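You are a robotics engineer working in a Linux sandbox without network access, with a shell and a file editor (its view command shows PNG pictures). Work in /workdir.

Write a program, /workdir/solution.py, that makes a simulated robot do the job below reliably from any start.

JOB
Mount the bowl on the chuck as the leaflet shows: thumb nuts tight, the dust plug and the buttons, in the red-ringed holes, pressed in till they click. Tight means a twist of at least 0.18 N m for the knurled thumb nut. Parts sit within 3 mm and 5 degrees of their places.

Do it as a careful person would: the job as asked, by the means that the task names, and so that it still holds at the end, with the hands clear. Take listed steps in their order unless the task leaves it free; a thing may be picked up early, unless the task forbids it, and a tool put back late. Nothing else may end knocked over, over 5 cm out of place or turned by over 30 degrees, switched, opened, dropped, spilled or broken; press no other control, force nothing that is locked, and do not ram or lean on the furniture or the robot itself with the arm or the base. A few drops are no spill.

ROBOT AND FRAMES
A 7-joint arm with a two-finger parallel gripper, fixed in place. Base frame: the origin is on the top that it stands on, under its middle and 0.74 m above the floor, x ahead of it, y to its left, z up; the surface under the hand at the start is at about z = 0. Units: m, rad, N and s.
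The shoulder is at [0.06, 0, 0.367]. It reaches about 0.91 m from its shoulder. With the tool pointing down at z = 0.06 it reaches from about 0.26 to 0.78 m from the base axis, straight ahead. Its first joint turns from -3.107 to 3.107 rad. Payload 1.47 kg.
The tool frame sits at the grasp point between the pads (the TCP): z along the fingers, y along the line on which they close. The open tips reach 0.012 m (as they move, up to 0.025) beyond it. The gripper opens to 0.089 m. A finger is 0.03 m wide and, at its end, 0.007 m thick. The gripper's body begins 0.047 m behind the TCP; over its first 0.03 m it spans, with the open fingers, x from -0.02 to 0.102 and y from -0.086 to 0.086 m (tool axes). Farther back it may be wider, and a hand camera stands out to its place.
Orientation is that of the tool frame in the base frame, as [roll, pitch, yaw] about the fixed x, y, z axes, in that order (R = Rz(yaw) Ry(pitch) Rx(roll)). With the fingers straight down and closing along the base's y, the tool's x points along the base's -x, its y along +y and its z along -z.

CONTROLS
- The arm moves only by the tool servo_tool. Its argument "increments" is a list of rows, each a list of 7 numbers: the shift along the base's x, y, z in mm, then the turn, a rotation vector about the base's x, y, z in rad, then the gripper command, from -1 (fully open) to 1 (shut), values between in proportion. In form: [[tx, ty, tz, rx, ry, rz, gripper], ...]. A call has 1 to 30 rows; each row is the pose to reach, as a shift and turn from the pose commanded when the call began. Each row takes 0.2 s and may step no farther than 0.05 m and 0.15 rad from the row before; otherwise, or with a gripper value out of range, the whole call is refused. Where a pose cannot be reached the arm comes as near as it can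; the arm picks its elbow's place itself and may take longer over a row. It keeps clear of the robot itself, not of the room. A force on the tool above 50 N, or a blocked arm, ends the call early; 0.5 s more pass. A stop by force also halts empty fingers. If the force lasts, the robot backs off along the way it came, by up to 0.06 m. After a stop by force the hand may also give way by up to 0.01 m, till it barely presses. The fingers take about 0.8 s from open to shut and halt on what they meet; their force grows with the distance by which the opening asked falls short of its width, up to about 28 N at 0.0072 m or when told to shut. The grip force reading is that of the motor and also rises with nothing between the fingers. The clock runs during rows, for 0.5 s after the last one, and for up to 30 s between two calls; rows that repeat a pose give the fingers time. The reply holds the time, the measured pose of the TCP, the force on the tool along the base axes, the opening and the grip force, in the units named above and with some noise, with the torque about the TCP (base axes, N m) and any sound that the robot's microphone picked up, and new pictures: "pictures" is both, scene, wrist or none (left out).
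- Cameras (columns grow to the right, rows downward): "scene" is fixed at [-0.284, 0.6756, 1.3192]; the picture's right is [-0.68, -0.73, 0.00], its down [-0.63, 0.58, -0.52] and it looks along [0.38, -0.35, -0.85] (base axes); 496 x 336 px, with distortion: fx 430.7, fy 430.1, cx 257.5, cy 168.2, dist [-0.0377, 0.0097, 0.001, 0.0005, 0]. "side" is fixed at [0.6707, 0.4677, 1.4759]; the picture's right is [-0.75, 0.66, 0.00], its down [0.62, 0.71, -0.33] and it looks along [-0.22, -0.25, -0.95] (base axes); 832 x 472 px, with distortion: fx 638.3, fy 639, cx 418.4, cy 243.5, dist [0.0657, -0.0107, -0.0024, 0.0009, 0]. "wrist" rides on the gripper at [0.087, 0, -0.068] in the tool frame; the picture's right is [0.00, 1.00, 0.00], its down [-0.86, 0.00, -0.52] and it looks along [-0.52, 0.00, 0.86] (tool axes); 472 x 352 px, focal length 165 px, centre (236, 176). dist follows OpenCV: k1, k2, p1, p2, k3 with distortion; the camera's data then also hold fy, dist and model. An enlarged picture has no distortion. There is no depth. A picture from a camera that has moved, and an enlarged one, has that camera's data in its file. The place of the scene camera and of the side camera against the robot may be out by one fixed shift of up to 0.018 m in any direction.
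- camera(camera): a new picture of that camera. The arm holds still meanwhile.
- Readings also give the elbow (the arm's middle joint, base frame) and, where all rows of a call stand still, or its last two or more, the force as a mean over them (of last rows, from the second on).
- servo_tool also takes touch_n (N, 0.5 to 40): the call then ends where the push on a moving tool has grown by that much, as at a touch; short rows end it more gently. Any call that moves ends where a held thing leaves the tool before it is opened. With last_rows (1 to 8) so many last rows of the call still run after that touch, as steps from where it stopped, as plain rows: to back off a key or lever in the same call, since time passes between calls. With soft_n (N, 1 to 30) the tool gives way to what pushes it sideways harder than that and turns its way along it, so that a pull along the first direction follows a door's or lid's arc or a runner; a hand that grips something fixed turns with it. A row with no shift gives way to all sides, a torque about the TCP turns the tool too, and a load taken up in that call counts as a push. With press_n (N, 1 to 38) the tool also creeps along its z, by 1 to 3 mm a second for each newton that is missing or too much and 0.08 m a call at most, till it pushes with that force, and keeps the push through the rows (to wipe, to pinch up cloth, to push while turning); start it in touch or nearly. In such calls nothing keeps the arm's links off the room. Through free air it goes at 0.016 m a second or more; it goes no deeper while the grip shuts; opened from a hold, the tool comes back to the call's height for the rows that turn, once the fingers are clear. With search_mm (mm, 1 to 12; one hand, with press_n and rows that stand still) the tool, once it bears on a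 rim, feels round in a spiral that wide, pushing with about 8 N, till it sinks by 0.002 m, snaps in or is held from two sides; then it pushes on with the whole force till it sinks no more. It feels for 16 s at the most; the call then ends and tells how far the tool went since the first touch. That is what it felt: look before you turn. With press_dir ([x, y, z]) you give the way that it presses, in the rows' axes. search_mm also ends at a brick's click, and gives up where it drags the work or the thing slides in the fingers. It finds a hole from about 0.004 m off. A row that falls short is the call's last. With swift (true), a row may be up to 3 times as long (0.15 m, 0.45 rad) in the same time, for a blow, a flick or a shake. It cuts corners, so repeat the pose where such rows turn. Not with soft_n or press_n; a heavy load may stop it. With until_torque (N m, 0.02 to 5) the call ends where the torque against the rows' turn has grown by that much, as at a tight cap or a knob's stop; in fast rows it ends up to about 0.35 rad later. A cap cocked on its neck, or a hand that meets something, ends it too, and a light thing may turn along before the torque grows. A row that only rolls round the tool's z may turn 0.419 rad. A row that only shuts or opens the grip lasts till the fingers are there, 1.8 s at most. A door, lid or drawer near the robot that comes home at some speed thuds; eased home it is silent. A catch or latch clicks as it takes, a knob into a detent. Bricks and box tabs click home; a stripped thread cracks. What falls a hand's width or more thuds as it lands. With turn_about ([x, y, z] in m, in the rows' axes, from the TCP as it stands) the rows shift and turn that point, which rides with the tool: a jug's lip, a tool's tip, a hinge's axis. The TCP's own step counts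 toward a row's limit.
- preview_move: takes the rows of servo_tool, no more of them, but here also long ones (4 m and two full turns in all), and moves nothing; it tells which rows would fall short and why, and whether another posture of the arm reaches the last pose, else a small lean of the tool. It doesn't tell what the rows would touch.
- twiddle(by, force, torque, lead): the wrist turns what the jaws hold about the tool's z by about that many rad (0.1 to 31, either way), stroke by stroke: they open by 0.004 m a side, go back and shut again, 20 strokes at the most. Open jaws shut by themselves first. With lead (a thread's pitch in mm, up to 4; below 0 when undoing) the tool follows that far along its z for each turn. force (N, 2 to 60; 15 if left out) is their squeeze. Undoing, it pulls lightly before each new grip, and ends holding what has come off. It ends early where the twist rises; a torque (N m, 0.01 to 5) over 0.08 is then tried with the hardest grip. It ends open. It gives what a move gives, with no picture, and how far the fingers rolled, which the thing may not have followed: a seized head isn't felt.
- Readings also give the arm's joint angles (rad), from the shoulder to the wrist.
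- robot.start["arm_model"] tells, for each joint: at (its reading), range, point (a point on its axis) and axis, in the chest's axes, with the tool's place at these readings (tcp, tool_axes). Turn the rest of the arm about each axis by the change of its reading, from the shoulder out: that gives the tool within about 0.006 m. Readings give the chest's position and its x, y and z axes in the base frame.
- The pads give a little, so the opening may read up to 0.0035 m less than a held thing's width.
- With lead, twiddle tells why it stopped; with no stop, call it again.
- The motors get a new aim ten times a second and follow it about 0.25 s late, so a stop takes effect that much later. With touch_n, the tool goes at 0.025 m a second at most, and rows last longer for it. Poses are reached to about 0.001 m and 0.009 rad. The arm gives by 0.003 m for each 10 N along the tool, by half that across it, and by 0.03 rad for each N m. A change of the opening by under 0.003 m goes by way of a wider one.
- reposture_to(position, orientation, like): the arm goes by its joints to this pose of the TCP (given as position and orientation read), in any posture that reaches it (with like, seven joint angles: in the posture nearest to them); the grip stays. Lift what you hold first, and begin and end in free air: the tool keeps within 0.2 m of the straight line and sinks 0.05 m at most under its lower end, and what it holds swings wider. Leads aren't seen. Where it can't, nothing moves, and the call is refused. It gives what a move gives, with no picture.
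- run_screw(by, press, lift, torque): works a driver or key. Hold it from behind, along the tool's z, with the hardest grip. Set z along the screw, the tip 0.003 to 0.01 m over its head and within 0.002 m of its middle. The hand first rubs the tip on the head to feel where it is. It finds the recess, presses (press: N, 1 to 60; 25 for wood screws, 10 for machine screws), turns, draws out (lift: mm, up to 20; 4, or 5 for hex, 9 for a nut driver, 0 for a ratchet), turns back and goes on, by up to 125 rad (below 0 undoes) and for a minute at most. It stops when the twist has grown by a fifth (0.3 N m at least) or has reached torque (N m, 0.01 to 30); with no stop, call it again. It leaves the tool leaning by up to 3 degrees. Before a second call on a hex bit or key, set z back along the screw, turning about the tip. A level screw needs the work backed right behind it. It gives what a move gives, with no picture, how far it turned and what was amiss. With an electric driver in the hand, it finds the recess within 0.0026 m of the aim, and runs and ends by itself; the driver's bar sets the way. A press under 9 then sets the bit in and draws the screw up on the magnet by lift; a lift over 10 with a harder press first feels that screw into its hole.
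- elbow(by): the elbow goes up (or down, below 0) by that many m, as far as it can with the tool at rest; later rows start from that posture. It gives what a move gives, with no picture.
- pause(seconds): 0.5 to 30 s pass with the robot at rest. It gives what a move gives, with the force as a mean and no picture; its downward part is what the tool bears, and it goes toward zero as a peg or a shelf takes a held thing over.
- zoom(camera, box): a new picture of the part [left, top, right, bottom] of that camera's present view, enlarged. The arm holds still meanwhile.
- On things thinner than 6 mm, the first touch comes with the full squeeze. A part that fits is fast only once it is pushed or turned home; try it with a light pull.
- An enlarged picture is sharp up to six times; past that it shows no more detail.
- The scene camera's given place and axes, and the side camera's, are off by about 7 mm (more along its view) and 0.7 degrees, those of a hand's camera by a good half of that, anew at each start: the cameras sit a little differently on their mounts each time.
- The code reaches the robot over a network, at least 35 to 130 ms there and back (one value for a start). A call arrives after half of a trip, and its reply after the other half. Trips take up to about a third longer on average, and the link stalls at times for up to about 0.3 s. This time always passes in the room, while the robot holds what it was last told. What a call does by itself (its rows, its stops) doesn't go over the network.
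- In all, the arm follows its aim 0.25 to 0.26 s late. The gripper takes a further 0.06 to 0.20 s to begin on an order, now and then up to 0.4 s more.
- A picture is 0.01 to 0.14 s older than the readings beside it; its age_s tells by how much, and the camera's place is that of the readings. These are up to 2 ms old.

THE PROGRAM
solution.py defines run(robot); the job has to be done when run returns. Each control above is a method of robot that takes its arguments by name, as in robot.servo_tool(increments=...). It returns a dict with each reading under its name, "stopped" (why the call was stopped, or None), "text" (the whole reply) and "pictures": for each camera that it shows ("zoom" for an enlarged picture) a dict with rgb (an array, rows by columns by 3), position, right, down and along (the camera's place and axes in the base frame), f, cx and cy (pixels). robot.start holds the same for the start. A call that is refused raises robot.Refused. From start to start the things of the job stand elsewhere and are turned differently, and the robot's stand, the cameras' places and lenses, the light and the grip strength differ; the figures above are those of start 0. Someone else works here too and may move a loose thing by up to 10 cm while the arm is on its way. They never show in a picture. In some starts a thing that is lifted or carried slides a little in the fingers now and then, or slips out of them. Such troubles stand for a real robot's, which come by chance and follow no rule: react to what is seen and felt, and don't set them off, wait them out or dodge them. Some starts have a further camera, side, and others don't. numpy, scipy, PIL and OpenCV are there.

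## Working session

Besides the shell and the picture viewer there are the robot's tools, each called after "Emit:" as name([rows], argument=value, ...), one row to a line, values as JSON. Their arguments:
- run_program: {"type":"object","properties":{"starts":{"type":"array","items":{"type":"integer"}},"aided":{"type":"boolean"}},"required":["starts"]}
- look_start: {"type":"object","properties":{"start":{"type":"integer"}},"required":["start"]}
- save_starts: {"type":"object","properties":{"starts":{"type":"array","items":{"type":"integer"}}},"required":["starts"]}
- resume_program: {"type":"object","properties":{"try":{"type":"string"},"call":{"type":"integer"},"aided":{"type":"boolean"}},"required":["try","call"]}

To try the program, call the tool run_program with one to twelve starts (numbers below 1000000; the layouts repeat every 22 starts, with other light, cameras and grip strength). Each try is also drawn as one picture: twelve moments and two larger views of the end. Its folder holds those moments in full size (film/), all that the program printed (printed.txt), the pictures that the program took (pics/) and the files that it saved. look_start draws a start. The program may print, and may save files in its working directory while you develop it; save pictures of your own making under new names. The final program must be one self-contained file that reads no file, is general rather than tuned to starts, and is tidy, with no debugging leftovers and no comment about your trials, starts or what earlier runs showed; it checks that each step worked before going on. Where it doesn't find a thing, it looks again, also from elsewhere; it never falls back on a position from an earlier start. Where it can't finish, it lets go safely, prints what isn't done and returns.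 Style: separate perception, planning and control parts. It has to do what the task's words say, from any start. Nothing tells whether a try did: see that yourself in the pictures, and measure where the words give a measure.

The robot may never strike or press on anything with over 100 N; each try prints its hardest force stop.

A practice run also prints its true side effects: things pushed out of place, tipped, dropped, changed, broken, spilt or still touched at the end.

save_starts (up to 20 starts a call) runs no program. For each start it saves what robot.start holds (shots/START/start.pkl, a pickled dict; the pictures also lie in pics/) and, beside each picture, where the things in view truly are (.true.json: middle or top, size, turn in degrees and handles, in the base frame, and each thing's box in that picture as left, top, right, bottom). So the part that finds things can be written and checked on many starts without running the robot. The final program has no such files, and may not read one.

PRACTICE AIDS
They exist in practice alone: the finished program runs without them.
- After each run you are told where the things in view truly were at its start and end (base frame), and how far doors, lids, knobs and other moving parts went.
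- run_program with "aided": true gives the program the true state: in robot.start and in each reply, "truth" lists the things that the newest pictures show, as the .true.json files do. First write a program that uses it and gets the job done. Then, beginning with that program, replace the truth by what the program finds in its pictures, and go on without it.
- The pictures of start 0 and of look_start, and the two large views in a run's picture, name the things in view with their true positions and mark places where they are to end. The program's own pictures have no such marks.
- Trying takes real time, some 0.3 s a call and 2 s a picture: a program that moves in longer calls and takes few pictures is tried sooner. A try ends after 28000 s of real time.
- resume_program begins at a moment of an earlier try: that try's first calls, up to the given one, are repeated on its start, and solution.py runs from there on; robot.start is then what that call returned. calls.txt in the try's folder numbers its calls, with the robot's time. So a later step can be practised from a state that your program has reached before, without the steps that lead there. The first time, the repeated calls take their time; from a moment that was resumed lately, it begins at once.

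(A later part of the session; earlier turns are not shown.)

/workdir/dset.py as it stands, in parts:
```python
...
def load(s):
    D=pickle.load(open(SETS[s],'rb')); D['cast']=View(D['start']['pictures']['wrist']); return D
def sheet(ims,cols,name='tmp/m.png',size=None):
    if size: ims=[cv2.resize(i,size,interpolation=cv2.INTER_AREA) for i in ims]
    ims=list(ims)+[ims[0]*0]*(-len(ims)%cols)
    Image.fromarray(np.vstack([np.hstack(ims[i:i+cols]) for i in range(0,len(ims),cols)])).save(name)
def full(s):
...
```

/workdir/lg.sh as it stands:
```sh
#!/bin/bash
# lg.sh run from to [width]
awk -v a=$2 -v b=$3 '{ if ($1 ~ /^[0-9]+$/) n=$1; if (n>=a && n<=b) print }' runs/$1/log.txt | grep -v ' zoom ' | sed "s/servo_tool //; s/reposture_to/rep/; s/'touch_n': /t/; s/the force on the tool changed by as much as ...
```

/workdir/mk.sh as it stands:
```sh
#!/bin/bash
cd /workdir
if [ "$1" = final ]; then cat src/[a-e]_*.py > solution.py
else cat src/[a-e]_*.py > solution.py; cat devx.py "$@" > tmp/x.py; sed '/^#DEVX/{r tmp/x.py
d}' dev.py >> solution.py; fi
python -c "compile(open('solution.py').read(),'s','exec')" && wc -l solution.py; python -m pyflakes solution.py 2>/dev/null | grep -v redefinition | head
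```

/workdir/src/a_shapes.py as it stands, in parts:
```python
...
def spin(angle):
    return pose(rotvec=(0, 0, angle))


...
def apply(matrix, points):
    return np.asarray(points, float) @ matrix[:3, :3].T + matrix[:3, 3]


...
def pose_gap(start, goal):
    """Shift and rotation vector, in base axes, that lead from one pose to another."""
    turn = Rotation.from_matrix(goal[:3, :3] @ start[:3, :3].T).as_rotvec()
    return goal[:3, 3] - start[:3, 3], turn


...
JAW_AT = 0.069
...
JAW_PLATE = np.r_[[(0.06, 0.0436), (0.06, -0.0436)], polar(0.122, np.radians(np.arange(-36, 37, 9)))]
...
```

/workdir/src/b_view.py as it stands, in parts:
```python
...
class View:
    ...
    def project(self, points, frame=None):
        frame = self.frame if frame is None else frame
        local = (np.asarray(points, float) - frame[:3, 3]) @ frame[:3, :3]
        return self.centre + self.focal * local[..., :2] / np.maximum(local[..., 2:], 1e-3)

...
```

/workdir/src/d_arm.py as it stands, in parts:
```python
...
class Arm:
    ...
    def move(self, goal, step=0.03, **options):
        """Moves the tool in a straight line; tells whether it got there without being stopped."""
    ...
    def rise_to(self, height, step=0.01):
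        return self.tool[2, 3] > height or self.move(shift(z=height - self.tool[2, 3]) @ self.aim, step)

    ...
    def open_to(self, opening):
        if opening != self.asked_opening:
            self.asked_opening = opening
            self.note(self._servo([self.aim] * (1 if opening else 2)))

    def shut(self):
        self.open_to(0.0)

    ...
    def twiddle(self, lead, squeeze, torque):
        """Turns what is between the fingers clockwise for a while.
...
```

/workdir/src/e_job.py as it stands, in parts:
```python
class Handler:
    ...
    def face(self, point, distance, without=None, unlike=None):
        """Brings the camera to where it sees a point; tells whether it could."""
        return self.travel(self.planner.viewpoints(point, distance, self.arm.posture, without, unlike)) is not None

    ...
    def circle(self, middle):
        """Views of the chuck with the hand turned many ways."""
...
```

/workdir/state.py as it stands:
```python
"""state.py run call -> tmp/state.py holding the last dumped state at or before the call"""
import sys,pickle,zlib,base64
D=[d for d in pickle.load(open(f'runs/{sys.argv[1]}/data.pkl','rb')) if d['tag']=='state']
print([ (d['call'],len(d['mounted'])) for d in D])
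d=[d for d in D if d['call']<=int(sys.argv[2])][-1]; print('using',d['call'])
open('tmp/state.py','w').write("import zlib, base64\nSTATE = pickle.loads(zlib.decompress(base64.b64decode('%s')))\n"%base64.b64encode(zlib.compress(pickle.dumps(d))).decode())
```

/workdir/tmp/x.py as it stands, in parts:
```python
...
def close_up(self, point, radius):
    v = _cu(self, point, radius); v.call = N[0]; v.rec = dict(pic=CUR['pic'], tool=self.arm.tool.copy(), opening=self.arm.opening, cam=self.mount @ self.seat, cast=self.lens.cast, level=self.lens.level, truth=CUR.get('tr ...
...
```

```bash
cd /workdir && grep -h "twiddle" runs/032_start11/log.txt | sed 's/->.*F/F/' | cut -c1-260 | head -34; grep -h "twiddle" runs/027_start{1,5,8,10}/log.txt runs/032_start{0,12,3,9}/log.txt | grep -v "g0  *{" | sed 's/->.*M/M/' | cut -c1-200 | head -40
```

```text
256 459s twiddle {'by': 31, 'lead': 1.5, 'force': 15, 'torque': 0.25} F [0.02, 0.08, 0.05] M [-0.01, 0.01, 0.0] w 38.8 g0  {'fingers rolled': 17.279, 'strokes': 7}
257 518s twiddle {'by': 31, 'lead': 1.5, 'force': 15, 'torque': 0.25} F [-0.13, 0.01, -0.24] M [0.03, -0.03, -0.02] w 38.8 g0  {'fingers rolled': 16.232, 'strokes': 6}
258 588s twiddle {'by': 31, 'lead': 1.5, 'force': 15, 'torque': 0.25} F [-0.03, 0.12, 0.07] M [-0.03, -0.01, -0.01] w 38.8 g0  {'fingers rolled': 10.647, 'strokes': 8}
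259 653s twiddle {'by': 31, 'lead': 0.1, 'force': 60, 'torque': 0.25} F [0.2, -0.07, 0.11] M [-0.02, 0.01, 0.02] w 38.8 g0  {'fingers rolled': 14.486, 'strokes': 6}
261 716s twiddle {'by': 31, 'lead': 0.1, 'force': 60, 'torque': 0.25} F [0.04, -0.14, 0.12] M [0.0, 0.04, 0.0] w 38.8 g0  {'fingers rolled': 12.566, 'strokes': 5}
262 788s twiddle {'by': 31, 'lead': 0.1, 'force': 60, 'torque': 0.25} F [-0.01, 0.09, 0.16] M [-0.01, 0.02, 0.01] w 38.8 g0  {'fingers rolled': 15.708, 'strokes': 6}
274 874s twiddle {'by': 31, 'lead': 0.1, 'force': 15, 'torque': 0.25} F [-0.06, -0.05, -0.12] M [0.01, -0.01, 0.02] w 39.2 g0  {'fingers rolled': 11.345, 'strokes': 7}
276 951s twiddle {'by': 31, 'lead': 0.1, 'force': 15, 'torque': 0.25} F [-0.13, 0.08, 0.09] M [0.02, -0.01, 0.01] w 39.2 g0  {'fingers rolled': 10.123, 'strokes': 10}
277 1011s twiddle {'by': 31, 'lead': 0.1, 'force': 15, 'torque': 0.25} F [-0.09, -0.13, -0.09] M [-0.01, 0.01, 0.01] w 39.9 g0 the twist at the wrist rose to the torque asked for {'fingers rolled': 9.023, 'strokes': 8}
306 1112s twiddle {'by': 31, 'lead': 1.5, 'force': 15, 'torque': 0.25} F [0.22, -0.1, 0.02] M [0.0, -0.03, -0.03] w 39.3 g0  {'fingers rolled': 17.802, 'strokes': 7}
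307 1172s twiddle {'by': 31, 'lead': 1.5, 'force': 15, 'torque': 0.25} F [-0.11, 0.1, 0.01] M [0.03, 0.01, -0.02] w 39.3 g0  {'fingers rolled': 15.708, 'strokes': 6}
308 1232s twiddle {'by': 31, 'lead': 1.5, 'force': 15, 'torque': 0.25} F [0.18, -0.08, -0.02] M [0.0, -0.03, 0.01] w 39.3 g0  {'fingers rolled': 7.313, 'strokes': 7}
309 1295s twiddle {'by': 31, 'lead': 0.1, 'force': 60, 'torque': 0.25} F [-0.2, 0.06, 0.08] M [-0.01, 0.0, -0.02] w 39.3 g0  {'fingers rolled': 14.661, 'strokes': 6}
311 1366s twiddle {'by': 31, 'lead': 0.1, 'force': 60, 'torque': 0.25} F [-0.07, 0.0, -0.05] M [-0.02, 0.02, 0.01] w 39.3 g0  {'fingers rolled': 8.36, 'strokes': 7}
313 1449s twiddle {'by': 31, 'lead': 0.1, 'force': 60, 'torque': 0.25} F [0.12, -0.12, 0.17] M [-0.01, 0.0, 0.0] w 40.0 g0  {'fingers rolled': 16.441, 'strokes': 8}
325 1531s twiddle {'by': 31, 'lead': 0.1, 'force': 15, 'torque': 0.25} F [-0.04, -0.23, 0.14] M [0.0, 0.01, -0.01] w 39.2 g0 the twist at the wrist rose to the torque asked for {'fingers rolled': 9.477, 'strokes': 8}
353 1633s twiddle {'by': 31, 'lead': 1.5, 'force': 15, 'torque': 0.25} F [0.14, -0.11, 0.09] M [0.01, 0.0, -0.06] w 39.0 g0  {'fingers rolled': 19.897, 'strokes': 7}
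354 1693s twiddle {'by': 31, 'lead': 1.5, 'force': 15, 'torque': 0.25} F [-0.04, 0.43, -0.04] M [0.0, -0.01, 0.0] w 38.7 g0  {'fingers rolled': 15.708, 'strokes': 6}
355 1755s twiddle {'by': 31, 'lead': 0.1, 'force': 15, 'torque': 0.25} F [-0.11, -0.14, -0.04] M [0.02, -0.01, 0.01] w 39.3 g0  {'fingers rolled': 7.33, 'strokes': 7}
357 1824s twiddle {'by': 31, 'lead': 0.1, 'force': 60, 'torque': 0.25} F [0.12, -0.14, 0.13] M [-0.01, -0.01, 0.01] w 39.3 g0  {'fingers rolled': 14.661, 'strokes': 7}
358 1886s twiddle {'by': 31, 'lead': 0.1, 'force': 60, 'torque': 0.25} F [-0.04, 0.22, -0.04] M [-0.01, 0.01, -0.02] w 39.3 g0  {'fingers rolled': 12.566, 'strokes': 5}
359 1956s twiddle {'by': 31, 'lead': 0.1, 'force': 60, 'torque': 0.25} F [-0.04, -0.14, 0.11] M [-0.04, 0.01, -0.02] w 39.3 g0  {'fingers rolled': 11.153, 'strokes': 6}
372 2021s twiddle {'by': 31, 'lead': 0.1, 'force': 15, 'torque': 0.25} F [0.03, 0.04, 0.04] M [0.0, 0.0, 0.02] w 39.2 g0 the twist at the wrist rose to the torque asked for {'fingers rolled': 4.765, 'strokes': 7}
400 2124s twiddle {'by': 31, 'lead': 1.5, 'force': 15, 'torque': 0.25} F [-0.08, -0.07, 0.19] M [-0.01, 0.0, -0.03] w 38.9 g0  {'fingers rolled': 18.5, 'strokes': 7}
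401 2183s twiddle {'by': 31, 'lead': 1.5, 'force': 15, 'torque': 0.25} F [0.09, 0.2, 0.09] M [-0.02, -0.02, 0.03] w 39.4 g0  {'fingers rolled': 15.359, 'strokes': 6}
402 2245s twiddle {'by': 31, 'lead': 0.1, 'force': 15, 'torque': 0.25} F [0.0, -0.02, 0.04] M [0.0, 0.01, 0.01] w 39.4 g0  {'fingers rolled': 8.762, 'strokes': 7}
404 2309s twiddle {'by': 31, 'lead': 0.1, 'force': 60, 'torque': 0.25} F [0.23, -0.25, -0.4] M [-0.02, -0.01, -0.01] w 40.4 g0  {'fingers rolled': 12.566, 'strokes': 5}
405 2372s twiddle {'by': 31, 'lead': 1.5, 'force': 60, 'torque': 0.25} F [0.2, -0.01, 0.1] M [0.0, -0.01, 0.0] w 38.9 g0  {'fingers rolled': 12.566, 'strokes': 5}
407 2436s twiddle {'by': 31, 'lead': 0.1, 'force': 60, 'torque': 0.25} F [-0.08, -0.01, 0.1] M [0.03, 0.01, 0.0] w 39.9 g0  {'fingers rolled': 12.566, 'strokes': 5}
419 2484s twiddle {'by': 31, 'lead': 0.1, 'force': 15, 'torque': 0.25} F [-0.07, 0.01, -0.01] M [-0.03, 0.0, 0.0] w 39.1 g0 it turns too hard, or the strokes slip, at about 0.22 N m {'fingers rolled': 3.386, 'strokes': 4}
238 545s twiddle {'by': 31, 'lead': 1.5, 'torque': 0.25} M [-0.03, 0.02, -0.01] w 39.9 g0 the twist at the wrist rose to the torque asked for {'fingers rolled': 5.253, 'strokes': 4}
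267 788s twiddle {'by': 31, 'lead': 0.1, 'torque': 0.25} M [-0.01, 0.0, -0.02] w 39.0 g0 the twist at the wrist rose to the torque asked for {'fingers rolled': 6.946, 'strokes': 8}
296 986s twiddle {'by': 31, 'lead': 0.1, 'torque': 0.25} M [0.03, -0.01, -0.02] w 38.7 g0 the twist at the wrist rose to the torque asked for {'fingers rolled': 4.381, 'strokes': 4}
325 1183s twiddle {'by': 31, 'lead': 1.5, 'torque': 0.25} M [0.02, -0.01, 0.0] w 39.2 g0 the twist at the wrist rose to the torque asked for {'fingers rolled': 3.665, 'strokes': 4}
225 514s twiddle {'by': 31, 'lead': 1.5, 'torque': 0.25} M [0.02, -0.02, -0.03] w 38.9 g0 the twist at the wrist rose to the torque asked for {'fingers rolled': 4.433, 'strokes': 4}
253 710s twiddle {'by': 31, 'lead': 0.1, 'torque': 0.25} M [-0.01, -0.01, 0.01] w 38.7 g0 the twist at the wrist rose to the torque asked for {'fingers rolled': 4.538, 'strokes': 4}
282 919s twiddle {'by': 31, 'lead': 0.1, 'torque': 0.25} M [-0.02, 0.01, -0.02] w 40.0 g0 the twist at the wrist rose to the torque asked for {'fingers rolled': 4.73, 'strokes': 5}
311 1128s twiddle {'by': 31, 'lead': 1.5, 'torque': 0.25} M [0.01, 0.03, -0.06] w 39.0 g0 the twist at the wrist rose to the torque asked for {'fingers rolled': 4.381, 'strokes': 5}
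244 592s twiddle {'by': 31, 'lead': 0.1, 'torque': 0.25} M [0.0, 0.02, 0.01] w 38.7 g0 the twist at the wrist rose to the torque asked for {'fingers rolled': 4.538, 'strokes': 4}
283 974s twiddle {'by': 31, 'lead': 0.1, 'torque': 0.25} M [-0.01, -0.01, -0.02] w 39.9 g0 the twist at the wrist rose to the torque asked for {'fingers rolled': 4.468, 'strokes': 6}
312 1213s twiddle {'by': 31, 'lead': 1.5, 'torque': 0.25} M [-0.01, -0.03, -0.03] w 40.0 g0 the twist at the wrist rose to the torque asked for {'fingers rolled': 0.541, 'strokes': 2}
340 1421s twiddle {'by': 31, 'lead': 0.1, 'torque': 0.25} M [0.0, -0.02, -0.03] w 38.8 g0 the twist at the wrist rose to the torque asked for {'fingers rolled': 3.63, 'strokes': 5}
240 560s twiddle {'by': 31, 'lead': 0.1, 'torque': 0.25} M [-0.02, 0.01, -0.01] w 39.8 g0 the twist at the wrist rose to the torque asked for {'fingers rolled': 3.84, 'strokes': 4}
268 780s twiddle {'by': 31, 'lead': 0.1, 'torque': 0.25} M [0.01, 0.0, 0.01] w 39.6 g0 the twist at the wrist rose to the torque asked for {'fingers rolled': 6.981, 'strokes': 7}
298 1034s twiddle {'by': 31, 'lead': 1.5, 'torque': 0.25} M [0.0, 0.02, 0.02] w 40.1 g0 the twist at the wrist rose to the torque asked for {'fingers rolled': 1.03, 'strokes': 2}
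389 1366s twiddle {'by': 31, 'lead': 0.1, 'torque': 0.25} M [-0.03, -0.02, -0.02] w 38.8 g0 the twist at the wrist rose to the torque asked for {'fingers rolled': 5.253, 'strokes': 4}
273 562s twiddle {'by': 31, 'lead': 0.1, 'force': 15, 'torque': 0.25} M [0.0, 0.04, -0.05] w 39.4 g0 the twist at the wrist rose to the torque asked for {'fingers rolled': 4.363, 'strokes': 5}
303 758s twiddle {'by': 31, 'lead': 0.1, 'force': 15, 'torque': 0.25} M [0.0, 0.0, 0.03] w 39.3 g0 the twist at the wrist rose to the torque asked for {'fingers rolled': 2.234, 'strokes': 4}
334 958s twiddle {'by': 31, 'lead': 0.1, 'force': 15, 'torque': 0.25} M [0.02, -0.01, -0.02] w 39.9 g0 the twist at the wrist rose to the torque asked for {'fingers rolled': 3.735, 'strokes': 4}
364 1154s twiddle {'by': 31, 'lead': 0.1, 'force': 15, 'torque': 0.25} M [0.0, -0.01, 0.0] w 38.9 g0 the twist at the wrist rose to the torque asked for {'fingers rolled': 2.339, 'strokes': 4}
337 860s twiddle {'by': 31, 'lead': 1.5, 'force': 60, 'torque': 0.25} M [-0.01, -0.01, -0.02] w 39.4 g0 the twist at the wrist rose to the torque asked for {'fingers rolled': 5.498, 'strokes': 5}
368 1068s twiddle {'by': 31, 'lead': 1.5, 'force': 15, 'torque': 0.25} M [-0.01, 0.01, 0.01] w 38.8 g0 the twist at the wrist rose to the torque asked for {'fingers rolled': 4.346, 'strokes': 5}
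398 1257s twiddle {'by': 31, 'lead': 0.1, 'force': 15, 'torque': 0.25} M [-0.04, 0.0, -0.02] w 38.9 g0 the twist at the wrist rose to the torque asked for {'fingers rolled': 2.094, 'strokes': 3}
430 1609s twiddle {'by': 31, 'lead': 1.5, 'force': 60, 'torque': 0.25} M [0.01, 0.03, -0.01] w 38.9 g0 the twist at the wrist rose to the torque asked for {'fingers rolled': 5.445, 'strokes': 4}
219 509s twiddle {'by': 31, 'lead': 1.5, 'force': 15, 'torque': 0.25} M [0.01, -0.04, 0.0] w 38.8 g0 the twist at the wrist rose to the torque asked for {'fingers rolled': 7.61, 'strokes': 5}
262 581s twiddle {'by': 31, 'lead': 1.5, 'force': 15, 'torque': 0.25} M [0.03, -0.01, 0.01] w 38.8 g0 the twist at the wrist rose to the torque asked for {'fingers rolled': 7.522, 'strokes': 8}
```

```bash
cd /workdir && ls runs/032_start11; grep -n "twiddle" runs/032_start11/calls.txt | head -8 | cut -c1-400; grep -h "twiddle" runs/02[3-7]_*/calls.txt | cut -c1-500 | sed 's/^[0-9]* *//' | awk '{$1="";print}' | sort | uniq -c | sort -rn | head
```

```text
calls.txt
data.pkl
film
film.png
log.txt
pics
printed.txt
solution.py
256:256 459.1 s twiddle
257:257 518.2 s twiddle
258:258 588.5 s twiddle
259:259 652.8 s twiddle
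261:261 715.8 s twiddle
262:262 788.0 s twiddle
274:274 873.5 s twiddle
276:276 950.9 s twiddle
    173  s twiddle
```

```bash
cd /workdir && python state.py 032_start11 257 && cat > tmp/e1.py <<'EOF'
def main(job):
    arm=job.arm; r=arm.robot; arm.asked_opening=arm.opening
    for _ in range(3):
        t=arm.twiddle(0.0015 if arm.tool[2,3]>0.1308 else 0.0001,15,0.2); print('twiddle',t,arm.tool[2,3])
        if t: break
    for k in range(3):
        base=arm.aim; arm.open_to(0.034)
        arm.move(base@spin(-0.7)); z=[r.pause(seconds=0.5)['moment'][2] for _ in range(3)]
        arm.shut(); out=[]
        for i in range(10):
            arm.move(arm.aim@spin(0.07)); out.append(r.pause(seconds=0.5)['moment'][2])
            if abs(out[-1])>.3: break
        print('zero',z,'stroke',out,'lag',pose_gap(arm.tool,arm.aim)[1][2], [r.pause(seconds=2)['moment'][2] for _ in range(4)])
    arm.open_to(0.034)
    print(r.pause(seconds=1)['text'])
EOF
./mk.sh tmp/state.py tmp/e1.py
```

```text
[(70, 0), (95, 1), (123, 2), (150, 3), (179, 4), (209, 5), (284, 6), (332, 7), (379, 8), (435, 9), (459, 10), (485, 11), (571, 12), (601, 13), (626, 14), (652, 15), (682, 16), (711, 17)]
using 209
2098 solution.py
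```

Emit:
resume_program(try="032_start11", call=257)

```text
start 11: the program ran to its end; ended at 709 s after 95 calls; force stops 0; side effects: bj jaw3 is still touched; picture: runs/033_start11/film.png
truly, at the start (base frame, m): bowl jaw middle [0.006, 0.318, 0.005], turned 66.0 degrees; bowl jaw middle [-0.126, 0.41, 0.005], turned -135.0 degrees; bowl jaw middle [0.16, 0.414, 0.005], turned 146.0 degrees; bowl jaw middle [0.008, 0.573, 0.005], turned -44.0 degrees; upturned cherry bowl middle [0.649, 0.125, 0.035], turned -176.0 degrees; red dust plug middle [0.39, 0.261, 0.02], turned -75.0 degrees; knurled thumb nut middle [0.411, 0.184, 0.009], turned 51.0 degrees; rubber button middle [0.58, -0.243, 0.015], turned -146.0 degrees; rubber button middle [0.495, 0.176, 0.015], turned 113.0 degrees; knurled thumb nut middle [0.481, 0.291, 0.009], turned -15.0 degrees; rubber button middle [0.376, -0.202, 0.015], turned -136.0 degrees; rubber button middle [0.545, -0.175, 0.015], turned 51.0 degrees; knurled thumb nut middle [0.511, -0.003, 0.009], turned -94.0 degrees; rubber button middle [0.15, -0.052, 0.015], turned -52.0 degrees; rubber button middle [0.521, -0.268, 0.015], turned -101.0 degrees; knurled thumb nut middle [0.618, -0.079, 0.009], turned -177.0 degrees
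truly, at the end (base frame, m): bowl jaw middle [0.304, 0.26, 0.093], turned -46.0 degrees; bowl jaw middle [0.206, 0.261, 0.093], turned 45.0 degrees; bowl jaw middle [0.304, 0.163, 0.093], turned -135.0 degrees; bowl jaw middle [0.206, 0.164, 0.095], turned 134.0 degrees; upturned cherry bowl middle [0.649, 0.125, 0.035], turned -176.0 degrees; red dust plug middle [0.255, 0.212, 0.088], turned -74.0 degrees; knurled thumb nut middle [0.287, 0.18, 0.107], turned -12.0 degrees; rubber button middle [0.58, -0.243, 0.015], turned -146.0 degrees; rubber button middle [0.495, 0.176, 0.015], turned 113.0 degrees; knurled thumb nut middle [0.481, 0.291, 0.009], turned -15.0 degrees; rubber button middle [0.376, -0.202, 0.015], turned -136.0 degrees; rubber button middle [0.545, -0.175, 0.015], turned 51.0 degrees; knurled thumb nut middle [0.511, -0.003, 0.009], turned -94.0 degrees; rubber button middle [0.15, -0.052, 0.015], turned -52.0 degrees; rubber button middle [0.521, -0.268, 0.015], turned -101.0 degrees; knurled thumb nut middle [0.618, -0.079, 0.009], turned -177.0 degrees
twiddle 0.2 0.1293
zero [-0.02, 0.0, 0.04] stroke [0.0, 0.02, 0.06, 0.08, 0.11, 0.06, 0.1, 0.06, 0.08, 0.05] lag -0.01190195421063595 [0.07, 0.06, 0.0, 0.03]
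zero [-0.01, 0.0, 0.04] stroke [0.0, 0.11, 0.12, 0.13, 0.05, 0.08, 0.05, 0.15, 0.02, 0.12] lag -0.004949990867691039 [0.11, 0.02, 0.04, 0.02]
zero [0.0, 0.01, -0.02] stroke [0.15, 0.05, 0.03, 0.09, 0.1, 0.12, 0.09, 0.16, 0.1, 0.03] lag -0.004975992226895723 [0.06, 0.01, 0.01, 0.07]
clock: 706.3
position: [0.2863, 0.1797, 0.1292]
orientation: [-3.138, 0.011, -0.318]
force: [-0.4, -0.3, -0.2]
mean force: [-0.11, -0.05, 0.02]
moment: [0.02, 0.0, -0.01]
grip_width: 0.0339
grip_force: 0.1
joint angles: [0.29, -0.143, 0.417, 2.887, 0.182, 0.394, 0.853]
elbow: [0.0542, 0.0224, 0.6633]
chest position: [-0.0002, 0.0001, 0.367]
chest axes: [[1.0, 0.0, 0.0], [0.0, 1.0, 0.0], [0.0, 0.0, 1.0]]
[94] done
calls 95 real 307s cpu 1s
```

```bash
cd /workdir && python - <<'EOF'
import pickle,numpy as np
D=pickle.load(open('runs/032_start11/data.pkl','rb'))
last=None
for d in D:
    for r in ([d] if 'truth' in d else d.get('recs',[])):
        for t in r['truth'] or []:
            if 'nut' in t['name'] and t['centre'][2]>.1 and abs(t['centre'][0]-.287)<.005 and abs(t['centre'][1]-.18)<.005:
                if t!=last: print(r['call'],t); last=t
EOF
```

```text
253 {'name': 'knurled thumb nut', 'centre': [0.287, 0.18, 0.155], 'size': [0.026, 0.026, 0.018], 'yaw': 97.0, 'tilt': 1, 'foot_top_z': [0.146, 0.164]}
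289 {'name': 'knurled thumb nut', 'centre': [0.287, 0.18, 0.107], 'size': [0.026, 0.026, 0.018], 'yaw': -22.0, 'tilt': 0, 'foot_top_z': [0.098, 0.116]}
```

```bash
cd /workdir && cat > tmp/e1.py <<'EOF'
def main(job):
    arm=job.arm; arm.asked_opening=arm.opening
    arm.rise_to(0.2); job.scene.mounted=job.seats[:6]
    p=np.array([0.135,0.193,0.098]); sight=None
    for k in range(2):
        if job.face(p,0.14,None,sight):
            v=job.eye.close_up(p,0.03); sight=(p-v.position)/np.linalg.norm(p-v.position); print(sight)
            im=v.rgb.copy()
            for q in apply(job.seats[3].frame,np.c_[JAW_PLATE-(JAW_AT,0),np.full(len(JAW_PLATE),.01)]):
                cv2.circle(im,tuple(map(int,v.project(q))),2,(0,255,0),-1)
            for y in np.arange(.15,.217,.006): cv2.circle(im,tuple(map(int,v.project((.136,y,.1)))),2,(255,255,0),-1)
            cv2.imwrite('corner%d.png'%k,im[...,::-1])
    print([s.spot[:2,3] for s in job.seats[1:5]])
EOF
./mk.sh tmp/state.py tmp/e1.py; ./lg.sh 032_start11 160 180
```

```text
2096 solution.py
162 253s (2,[0.0,-0.0,-56.6],-0.03,{t5}) -> [-0.1412,0.4247,0.0707] F [0.8,0.7,0.4] w 46.0 g0  
163 255s (9,[0.0,0.0,-40.0],-0.03,{t4}) -> [-0.1412,0.4254,0.0304] F [0.5,0.5,0.4] w 46.0 g0  
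164 256s (2,[0.0,0.0,0.0],1.0) -> [-0.1415,0.425,0.0304] F [-0.23,-0.05,0.2] w 29.8 g22  
165 259s (9,[0.0,0.0,40.0],1.0) -> [-0.141,0.425,0.0707] F [-0.3,-0.4,-1.9] w 29.8 g22  
166 260s (6,[0.0,0.0,60.5],1.0) -> [-0.1409,0.4256,0.1311] F [0.8,0.2,-2.8] w 29.8 g22  
== fit jaw upright [0.2057 0.261 ]
168 262s rep [1.41 0.21 0.57 2.52 0.16 0.12 2.59] -> [-0.1408,0.4264,0.1601] F [-0.1,-0.3,-2.5] w 29.8 g22  
169 266s rep [ 1.1  -0.2   0.08  2.74 -0.44  0.79 -0.84] -> [0.2213,0.2445,0.1756] F [0.1,-0.1,-1.0] w 29.8 g22  
   way: ends seated cost 1.7 tilt -0.35 open 16 goal [0.2211 0.2452 0.1184]
172 268s (6,[0.0,0.0,-27.5],1.0,{t4}) -> [0.2214,0.245,0.1481] F [0.3,0.0,-2.6] w 29.8 g22  
173 275s (30,[0.0,0.0,-29.1],1.0,{t3}) -> [0.2216,0.2452,0.1195] F [0.0,0.1,-2.5] w 29.8 g22  
174 276s (5,[0.0,0.0,-4.9],1.0,{t3}) -> [0.2209,0.2457,0.1187] F [-0.2,0.0,-2.1] w 29.8 g22 row 3: the force on the tool changed by as much as was asked; th 
   insert jaw True calls 3 off [-0.2  0.5  0.3]
175 277s (1,[0.0,0.0,0.0],-0.03) -> [0.2209,0.2457,0.1186] F [0.03,-0.17,-0.3] w 45.5 g0  
176 279s (7,[0.0,0.0,53.4],-0.03) -> [0.2206,0.2458,0.1719] F [0.0,-0.2,0.6] w 45.5 g0  
177 281s rep [ 0.86 -0.24 -0.    2.7  -0.    0.68 -2.07] -> [0.276,0.2545,0.2] F [0.0,-0.3,-0.4] w 45.5 g0  
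178 282s (1,[0.0,0.0,0.0],-1.0) -> [0.2764,0.2539,0.1998] F [-0.23,-0.06,0.09] w 88.9 g0  
   rings [array([-0.2,-0.7]),array([-0.1,-0.9])]
== mount jaw
== inspect jaw upright [0.0045 0.5772]
180 285s rep [ 1.6   0.35 -0.    2.08  0.    0.71 -0.49] -> [0.0446,0.5084,0.1691] F [-1.0,0.5,-0.1] w 88.9 g0  
```

Emit:
resume_program(try="032_start11", call=257)

```text
start 11: the program ran to its end; ended at 528 s after 7 calls; force stops 0; side effects: bj jaw3 is still touched; picture: runs/034_start11/film.png
truly, at the start (base frame, m): bowl jaw middle [0.006, 0.318, 0.005], turned 66.0 degrees; bowl jaw middle [-0.126, 0.41, 0.005], turned -135.0 degrees; bowl jaw middle [0.16, 0.414, 0.005], turned 146.0 degrees; bowl jaw middle [0.008, 0.573, 0.005], turned -44.0 degrees; upturned cherry bowl middle [0.649, 0.125, 0.035], turned -176.0 degrees; red dust plug middle [0.39, 0.261, 0.02], turned -75.0 degrees; knurled thumb nut middle [0.411, 0.184, 0.009], turned 51.0 degrees; rubber button middle [0.58, -0.243, 0.015], turned -146.0 degrees; rubber button middle [0.495, 0.176, 0.015], turned 113.0 degrees; knurled thumb nut middle [0.481, 0.291, 0.009], turned -15.0 degrees; rubber button middle [0.376, -0.202, 0.015], turned -136.0 degrees; rubber button middle [0.545, -0.175, 0.015], turned 51.0 degrees; knurled thumb nut middle [0.511, -0.003, 0.009], turned -94.0 degrees; rubber button middle [0.15, -0.052, 0.015], turned -52.0 degrees; rubber button middle [0.521, -0.268, 0.015], turned -101.0 degrees; knurled thumb nut middle [0.618, -0.079, 0.009], turned -177.0 degrees
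truly, at the end (base frame, m): bowl jaw middle [0.304, 0.26, 0.093], turned -46.0 degrees; bowl jaw middle [0.206, 0.261, 0.093], turned 45.0 degrees; bowl jaw middle [0.304, 0.163, 0.093], turned -135.0 degrees; bowl jaw middle [0.206, 0.164, 0.095], turned 134.0 degrees; upturned cherry bowl middle [0.649, 0.125, 0.035], turned -176.0 degrees; red dust plug middle [0.255, 0.212, 0.088], turned -74.0 degrees; knurled thumb nut middle [0.287, 0.18, 0.108], turned -23.0 degrees; rubber button middle [0.58, -0.243, 0.015], turned -146.0 degrees; rubber button middle [0.495, 0.176, 0.015], turned 113.0 degrees; knurled thumb nut middle [0.481, 0.291, 0.009], turned -15.0 degrees; rubber button middle [0.376, -0.202, 0.015], turned -136.0 degrees; rubber button middle [0.545, -0.175, 0.015], turned 51.0 degrees; knurled thumb nut middle [0.511, -0.003, 0.009], turned -94.0 degrees; rubber button middle [0.15, -0.052, 0.015], turned -52.0 degrees; rubber button middle [0.521, -0.268, 0.015], turned -101.0 degrees; knurled thumb nut middle [0.618, -0.079, 0.009], turned -177.0 degrees
[-0.0139  0.0215 -0.9997]
[-0.4319 -0.2018 -0.8791]
[array([0.3032, 0.1634]), array([0.3033, 0.261 ]), array([0.2057, 0.261 ]), array([0.2057, 0.1634])]
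[7] done
calls 7 real 13s cpu 1s
```

```bash
cd /workdir && python -c "
from dset import *
sheet([np.array(Image.open(f'runs/034_start11/corner{k}.png')) for k in (0,1)],2)"; ./lg.sh 032_start11 136 150
```

```text
136 206s (2,[0.0,0.0,0.0],1.0) -> [0.0308,0.3061,0.0267] F [0.15,0.13,0.5] w 29.9 g22  
137 208s (9,[0.0,0.0,40.0],1.0) -> [0.0306,0.3066,0.0659] F [-0.2,0.1,-2.4] w 29.9 g22  
138 210s (6,[0.0,0.0,60.5],1.0) -> [0.0304,0.3065,0.1279] F [0.6,0.0,-1.8] w 29.9 g22  
== fit jaw upright [0.3033 0.261 ]
140 212s rep [ 0.82 -0.17 -0.    2.74 -0.    0.58  0.04] -> [0.2838,0.2412,0.1721] F [-0.3,-0.9,-1.9] w 29.9 g22  
   way: ends seated cost 0.5 tilt -0.00 open 16 goal [0.2833 0.2417 0.1147]
143 214s (6,[0.0,0.0,-27.5],1.0,{t4}) -> [0.283,0.2422,0.1444] F [-0.6,-0.5,-2.8] w 29.9 g22  
144 218s (30,[0.0,0.0,-29.1],1.0,{t3}) -> [0.2827,0.2417,0.1344] F [-0.2,-1.0,-1.2] w 29.9 g22 row 13: the force on the tool changed by as much as was asked; t 
145 232s (5,[0.0,0.0,0.0],1.0,{'press_n': 12,'search_mm': 4}) -> [0.2829,0.2409,0.1126] F [1.14,0.07,5.37] w 29.9 g22 row 5: it sank and bears again,or is held from two sides; the c {'the to
   insert jaw True calls 3 off [-0.4 -0.8 -2.1]
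146 233s (1,[0.0,0.0,0.0],-0.03) -> [0.2829,0.2409,0.1126] F [-0.01,0.01,-0.41] w 45.9 g0  
147 235s (7,[0.0,0.0,55.7],-0.03) -> [0.2828,0.2406,0.1687] F [-0.2,-1.5,-0.7] w 45.9 g0  
148 236s rep [ 0.93 -0.38 -0.    2.82 -0.    0.7   0.51] -> [0.238,0.2371,0.1999] F [-0.6,-0.4,0.5] w 45.9 g0  
149 238s (1,[0.0,0.0,0.0],-1.0) -> [0.2381,0.2371,0.1997] F [-0.11,0.04,-0.02] w 89.1 g0  
   rings [array([-1.5,-1.2]),array([-0.1,-1.4])]
== mount jaw
== inspect jaw upright [-0.1265  0.4099]
   posture differs [ 1.73  0.01  0.16  2.55 -0.    0.58 -0.62]
```

View /workdir/tmp/m.png

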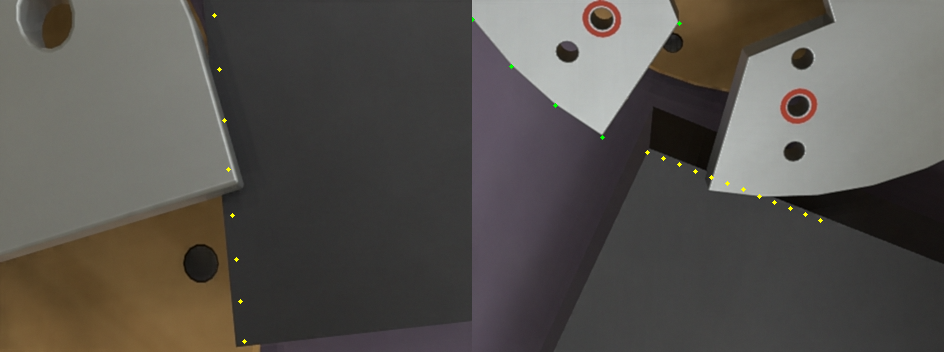

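```bash
cd /workdir && python - <<'EOF'
import pickle,numpy as np
for run in ['032_start11','032_start12','027_start11','027_start12']:
  D=pickle.load(open(f'runs/{run}/data.pkl','rb'))
  last=None; print(run)
  for d in D:
    for r in ([d] if 'truth' in d else d.get('recs',[])):
        for t in r['truth'] or []:
            if 'jaw' in t['name'] and t['centre'][2]>.08 and abs(t['centre'][0]-.206)<.005 and abs(t['centre'][1]-.164)<.005:
                if t!=last: print(r['call'],t); last=t
EOF
./lg.sh 032_start11 196 210; ./lg.sh 032_start11 392 435
```

```text
032_start11
198 {'name': 'bowl jaw', 'centre': [0.205, 0.164, 0.148], 'size': [0.143, 0.106, 0.01], 'yaw': 134.0, 'tilt': 4, 'foot_top_z': [0.139, 0.157]}
201 {'name': 'bowl jaw', 'centre': [0.206, 0.163, 0.15], 'size': [0.143, 0.106, 0.01], 'yaw': 135.0, 'tilt': 1, 'foot_top_z': [0.144, 0.156]}
209 {'name': 'bowl jaw', 'centre': [0.206, 0.164, 0.095], 'size': [0.143, 0.106, 0.01], 'yaw': 134.0, 'tilt': 8, 'foot_top_z': [0.079, 0.11]}
429 {'name': 'bowl jaw', 'centre': [0.205, 0.164, 0.093], 'size': [0.143, 0.106, 0.01], 'yaw': 133.0, 'tilt': 0, 'foot_top_z': [0.088, 0.098]}
032_start12
304 {'name': 'bowl jaw', 'centre': [0.206, 0.163, 0.151], 'size': [0.143, 0.106, 0.01], 'yaw': 135.0, 'tilt': 0, 'foot_top_z': [0.145, 0.156]}
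312 {'name': 'bowl jaw', 'centre': [0.205, 0.164, 0.095], 'size': [0.143, 0.106, 0.01], 'yaw': 134.0, 'tilt': 9, 'foot_top_z': [0.079, 0.11]}
348 {'name': 'bowl jaw', 'centre': [0.206, 0.164, 0.095], 'size': [0.143, 0.106, 0.01], 'yaw': 134.0, 'tilt': 8, 'foot_top_z': [0.079, 0.11]}
440 {'name': 'bowl jaw', 'centre': [0.205, 0.164, 0.093], 'size': [0.143, 0.106, 0.01], 'yaw': 133.0, 'tilt': 0, 'foot_top_z': [0.088, 0.098]}
027_start11
189 {'name': 'bowl jaw', 'centre': [0.205, 0.164, 0.15], 'size': [0.143, 0.106, 0.01], 'yaw': 135.0, 'tilt': 0, 'foot_top_z': [0.144, 0.156]}
197 {'name': 'bowl jaw', 'centre': [0.205, 0.164, 0.095], 'size': [0.143, 0.106, 0.01], 'yaw': 134.0, 'tilt': 8, 'foot_top_z': [0.079, 0.11]}
231 {'name': 'bowl jaw', 'centre': [0.206, 0.164, 0.095], 'size': [0.143, 0.106, 0.01], 'yaw': 134.0, 'tilt': 8, 'foot_top_z': [0.079, 0.11]}
027_start12
259 {'name': 'bowl jaw', 'centre': [0.206, 0.163, 0.151], 'size': [0.143, 0.106, 0.01], 'yaw': 135.0, 'tilt': 0, 'foot_top_z': [0.145, 0.156]}
267 {'name': 'bowl jaw', 'centre': [0.205, 0.164, 0.095], 'size': [0.143, 0.106, 0.01], 'yaw': 134.0, 'tilt': 8, 'foot_top_z': [0.079, 0.11]}
404 {'name': 'bowl jaw', 'centre': [0.205, 0.164, 0.093], 'size': [0.143, 0.106, 0.01], 'yaw': 133.0, 'tilt': 0, 'foot_top_z': [0.088, 0.098]}
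196 311s rep [ 1.13 -0.53 -0.38  3.   -0.31  0.66 -2.88] -> [0.2256,0.1833,0.1721] F [0.8,0.3,-2.1] w 30.1 g22  
   way: ends seated cost 1.8 tilt -0.00 open 16 goal [0.2257 0.1829 0.1149]
   slid jaw [-0.5 -0.   2.3] pitch -3.4
199 312s rep [ 1.35 -0.52 -0.63  2.94 -0.43  0.75 -2.78] -> [0.2269,0.1841,0.1725] F [-0.7,-0.3,-2.5] w 30.1 g22  
   way: ends seated cost 1.2 tilt 0.06 open 16 goal [0.2266 0.1837 0.1155]
202 314s (6,[0.0,0.0,-27.5],1.0,{t4}) -> [0.2263,0.184,0.1454] F [0.2,-0.7,-0.9] w 30.1 g22  
203 319s (30,[0.0,0.0,-29.1],1.0,{t3}) -> [0.2271,0.1839,0.1272] F [0.0,1.2,-1.5] w 30.1 g21 row 22: the force on the tool changed by as much as was asked; t 
204 322s (5,[0.0,0.0,0.0],1.0,{'press_n': 12,'search_mm': 4}) -> [0.2281,0.1842,0.1178] F [0.83,-0.82,3.68] w 30.1 g22 row 5: it sank and bears again,or is held from two sides; the c {'the t
   insert jaw True calls 3 off [1.5 0.5 2.3]
205 323s (1,[0.0,0.0,0.0],-0.03) -> [0.2279,0.1842,0.1166] F [0.24,-0.17,-0.1] w 46.0 g0  
206 325s (7,[0.0,0.0,51.4],-0.03) -> [0.228,0.1833,0.1685] F [-0.1,-0.1,0.4] w 46.0 g0  
207 327s rep [ 0.67 -0.47 -0.    2.89 -0.    0.72 -2.68] -> [0.2761,0.1708,0.1995] F [0.4,0.4,0.0] w 46.0 g0  
208 328s (1,[0.0,0.0,0.0],-1.0) -> [0.276,0.1711,0.1994] F [-0.02,0.08,0.02] w 88.6 g0  
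   rings [array([-1.8,-1. ]),array([-0.3,-1.2])]
== mount thumb nut
== inspect thumb nut upright [0.4099 0.1804]
210 331s rep [ 0.27  0.13 -0.    2.61 -0.    0.41 -1.41] -> [0.419,0.0993,0.1212] F [0.0,-0.3,-0.3] w 88.6 g0  
392 2048s (8,[0.0,0.0,-40.0],0.06,{t4}) -> [0.6183,-0.0794,0.0319] F [-0.2,-1.2,0.8] w 41.9 g0  
393 2050s (2,[0.0,0.0,0.0],1.0) -> [0.6182,-0.0792,0.0318] F [-0.12,0.16,0.19] w 25.7 g22  
394 2052s (8,[0.0,0.0,40.0],1.0) -> [0.6179,-0.0789,0.0717] F [0.0,-0.1,0.6] w 25.7 g22  
395 2054s (6,[0.0,0.0,60.5],1.0) -> [0.6183,-0.0792,0.1325] F [-0.6,-0.2,-0.6] w 25.7 g22  
== fit thumb nut upright [0.2219 0.1797]
396 2057s rep [ 0.84 -0.54 -0.    3.02 -0.    0.67  0.32] -> [0.2222,0.1798,0.1771] F [0.1,-0.8,-1.8] w 25.7 g22  
   way: ends seated cost 2.2 tilt 0.00 open 16 goal [0.2222 0.1799 0.1298]
398 2058s (6,[-0.0,0.0,-27.5],1.0,{t4}) -> [0.2219,0.1799,0.15] F [-0.6,0.5,-0.8] w 25.7 g22  
399 2062s (24,[0.0,0.0,-24.0],1.0,{t3}) -> [0.222,0.1797,0.136] F [-0.3,0.1,-0.2] w 25.7 g22 row 16: the force on the tool changed by as much as was asked; t 
   insert thumb nut True calls 2 off [-0.2 -0.2  6.2]
   joints [ 0.23 -0.4   0.8   3.02  0.64  0.5   2.68] None
400 2124s twiddle {'by': 31,'lead': 1.5,'force': 15,'torque': 0.25} -> [0.2224,0.1797,0.1329] F [-0.08,-0.07,0.19] w 38.9 g0  {'fingers rolled': 18.5,'strokes': 7}
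   joints [ 0.27 -0.38  0.76  3.03  0.62  0.46  2.35] None
401 2183s twiddle {'by': 31,'lead': 1.5,'force': 15,'torque': 0.25} -> [0.2219,0.1792,0.1295] F [0.09,0.2,0.09] w 39.4 g0  {'fingers rolled': 15.359,'strokes': 6}
   joints [ 0.32 -0.36  0.7   3.03  0.55  0.44  1.76] None
402 2245s twiddle {'by': 31,'lead': 0.1,'force': 15,'torque': 0.25} -> [0.2216,0.1805,0.129] F [0.0,-0.02,0.04] w 39.4 g0  {'fingers rolled': 8.762,'strokes': 7}
403 2246s (1,[0.0,0.0,0.8],0.11) -> [0.2216,0.1806,0.1299] F [-0.4,-0.3,-0.6] w 39.4 g0  
   joints [ 0.3  -0.37  0.71  3.03  0.55  0.46  1.74] None
404 2309s twiddle {'by': 31,'lead': 0.1,'force': 60,'torque': 0.25} -> [0.2224,0.1793,0.1308] F [0.23,-0.25,-0.4] w 40.4 g0  {'fingers rolled': 12.566,'strokes': 5}
   joints [ 0.31 -0.35  0.7   3.03  0.56  0.45  1.73] None
405 2372s twiddle {'by': 31,'lead': 1.5,'force': 60,'torque': 0.25} -> [0.222,0.1799,0.1289] F [0.2,-0.01,0.1] w 38.9 g0  {'fingers rolled': 12.566,'strokes': 5}
406 2373s (1,[0.0,0.0,0.9],0.12) -> [0.222,0.1801,0.13] F [0.4,-0.1,0.0] w 38.9 g0  
   joints [ 0.3  -0.36  0.71  3.03  0.56  0.45  1.71] None
407 2436s twiddle {'by': 31,'lead': 0.1,'force': 60,'torque': 0.25} -> [0.2222,0.1791,0.1289] F [-0.08,-0.01,0.1] w 39.9 g0  {'fingers rolled': 12.566,'strokes': 5}
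408 2436s (1,[0.0,0.0,0.0],0.24) -> [0.2222,0.1791,0.1289] F [-0.08,0.06,-0.16] w 34.2 g0  
409 2438s (6,[0.0,0.0,45.9],0.24) -> [0.2225,0.1791,0.1754] F [0.0,0.7,0.1] w 34.2 g0  
410 2440s (2,[0.0,0.0,0.0],1.0) -> [0.2226,0.1792,0.1755] F [0.21,-0.01,0.2] w 0.0 g17  
411 2440s (1,[-0.3,0.6,0.0],1.0) -> [0.2226,0.1792,0.1755] F [-0.2,0.4,1.3] w 0.0 g17  
412 2442s (7,[0.0,0.0,-30.4],1.0,{t4}) -> [0.2217,0.179,0.1451] F [0.6,-0.1,0.4] w 0.0 g17  
413 2444s (8,[0.0,0.0,-7.2],1.0,{t3}) -> [0.2223,0.1794,0.1406] F [0.4,-0.8,0.0] w 0.0 g18 row 8: the force on the tool changed by as much as was asked; th 
414 2446s (3,[-0.4,0.3,34.2],1.0) -> [0.2212,0.1798,0.1745] F [0.2,-0.5,0.0] w 0.0 g17  
   top excess 0.2 thumb nut 3
415 2449s rep [ 0.84 -0.55 -0.    3.02 -0.    0.67 -0.47] -> [0.2219,0.1799,0.1777] F [-0.1,1.3,-0.4] w 0.0 g17  
416 2450s (1,[0.0,0.0,0.0],0.06) -> [0.2218,0.1799,0.1776] F [0.0,0.01,-0.09] w 41.6 g0  
   way: ends seated cost 1.9 tilt 0.00 open 16 goal [0.2219 0.1797 0.13  ]
418 2453s (10,[-0.0,-0.0,-47.3],0.06,{t4}) -> [0.2225,0.1798,0.1298] F [0.1,-0.4,0.1] w 41.6 g0  
   joints [ 0.63 -0.31  0.28  3.05  0.21  0.41  0.34] None
419 2484s twiddle {'by': 31,'lead': 0.1,'force': 15,'torque': 0.25} -> [0.2218,0.1795,0.1296] F [-0.07,0.01,-0.01] w 39.1 g0 it turns too hard,or the strokes slip,at about 0.22 N m {'fingers
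420 2486s (1,[0.0,0.0,0.0],0.24) -> [0.2218,0.1795,0.1296] F [0.03,0.0,-0.17] w 34.0 g0  
421 2487s (6,[0.0,0.0,45.4],0.24) -> [0.2211,0.1792,0.1749] F [0.7,0.8,1.3] w 34.0 g0  
422 2489s (2,[0.0,0.0,0.0],1.0) -> [0.2212,0.1793,0.1749] F [0.1,-0.14,-0.21] w 0.0 g17  
423 2490s (1,[0.1,0.2,0.0],1.0) -> [0.222,0.1799,0.1749] F [0.6,0.0,-0.5] w 0.0 g17  
424 2492s (7,[0.0,0.0,-30.6],1.0,{t4}) -> [0.2208,0.1792,0.1447] F [-0.1,0.4,-0.5] w 0.0 g18  
425 2494s (8,[0.0,0.0,-7.2],1.0,{t3}) -> [0.2215,0.1798,0.1402] F [-0.2,0.0,0.5] w 0.0 g18 row 8: the force on the tool changed by as much as was asked; th 
426 2495s (3,[0.4,-0.1,34.8],1.0) -> [0.2219,0.1795,0.1757] F [0.1,-0.7,0.5] w 0.0 g17  
   top excess -0.2 thumb nut 3
427 2497s rep [ 0.82 -0.4  -0.    2.83 -0.    0.7   1.66] -> [0.2581,0.2146,0.1998] F [0.4,0.0,0.1] w 0.0 g17  
428 2499s (1,[0.0,0.0,0.0],-1.0) -> [0.258,0.2144,0.1997] F [-0.02,-0.08,0.08] w 88.9 g0  
   rings [array([-0.3,-0.4]),array([-0.5,-0.5])]
430 2501s rep [ 0.93 -0.38 -0.    2.82 -0.    0.7   0.51] -> [0.2378,0.2374,0.1998] F [0.8,-0.4,-0.1] w 88.9 g0  
   rings [array([-1.6,-1.3]),array([-0.2,-1.5])]
432 2505s rep [ 0.83 -0.36 -0.    2.81 -0.    0.7  -1.68] -> [0.2622,0.2222,0.1999] F [1.6,-0.1,0.0] w 88.9 g0  
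   rings [array([-0.5,-0.4]),array([-0.5,-0.6])]
434 2507s rep [ 0.67 -0.47 -0.    2.89 -0.    0.72 -2.68] -> [0.2765,0.1702,0.2001] F [-0.1,0.8,0.7] w 88.9 g0  
   rings [array([-2.4,-1.5]),array([-0.2,-1.6])]
== mount button
== inspect button upright [0.4206 0.1365]
```

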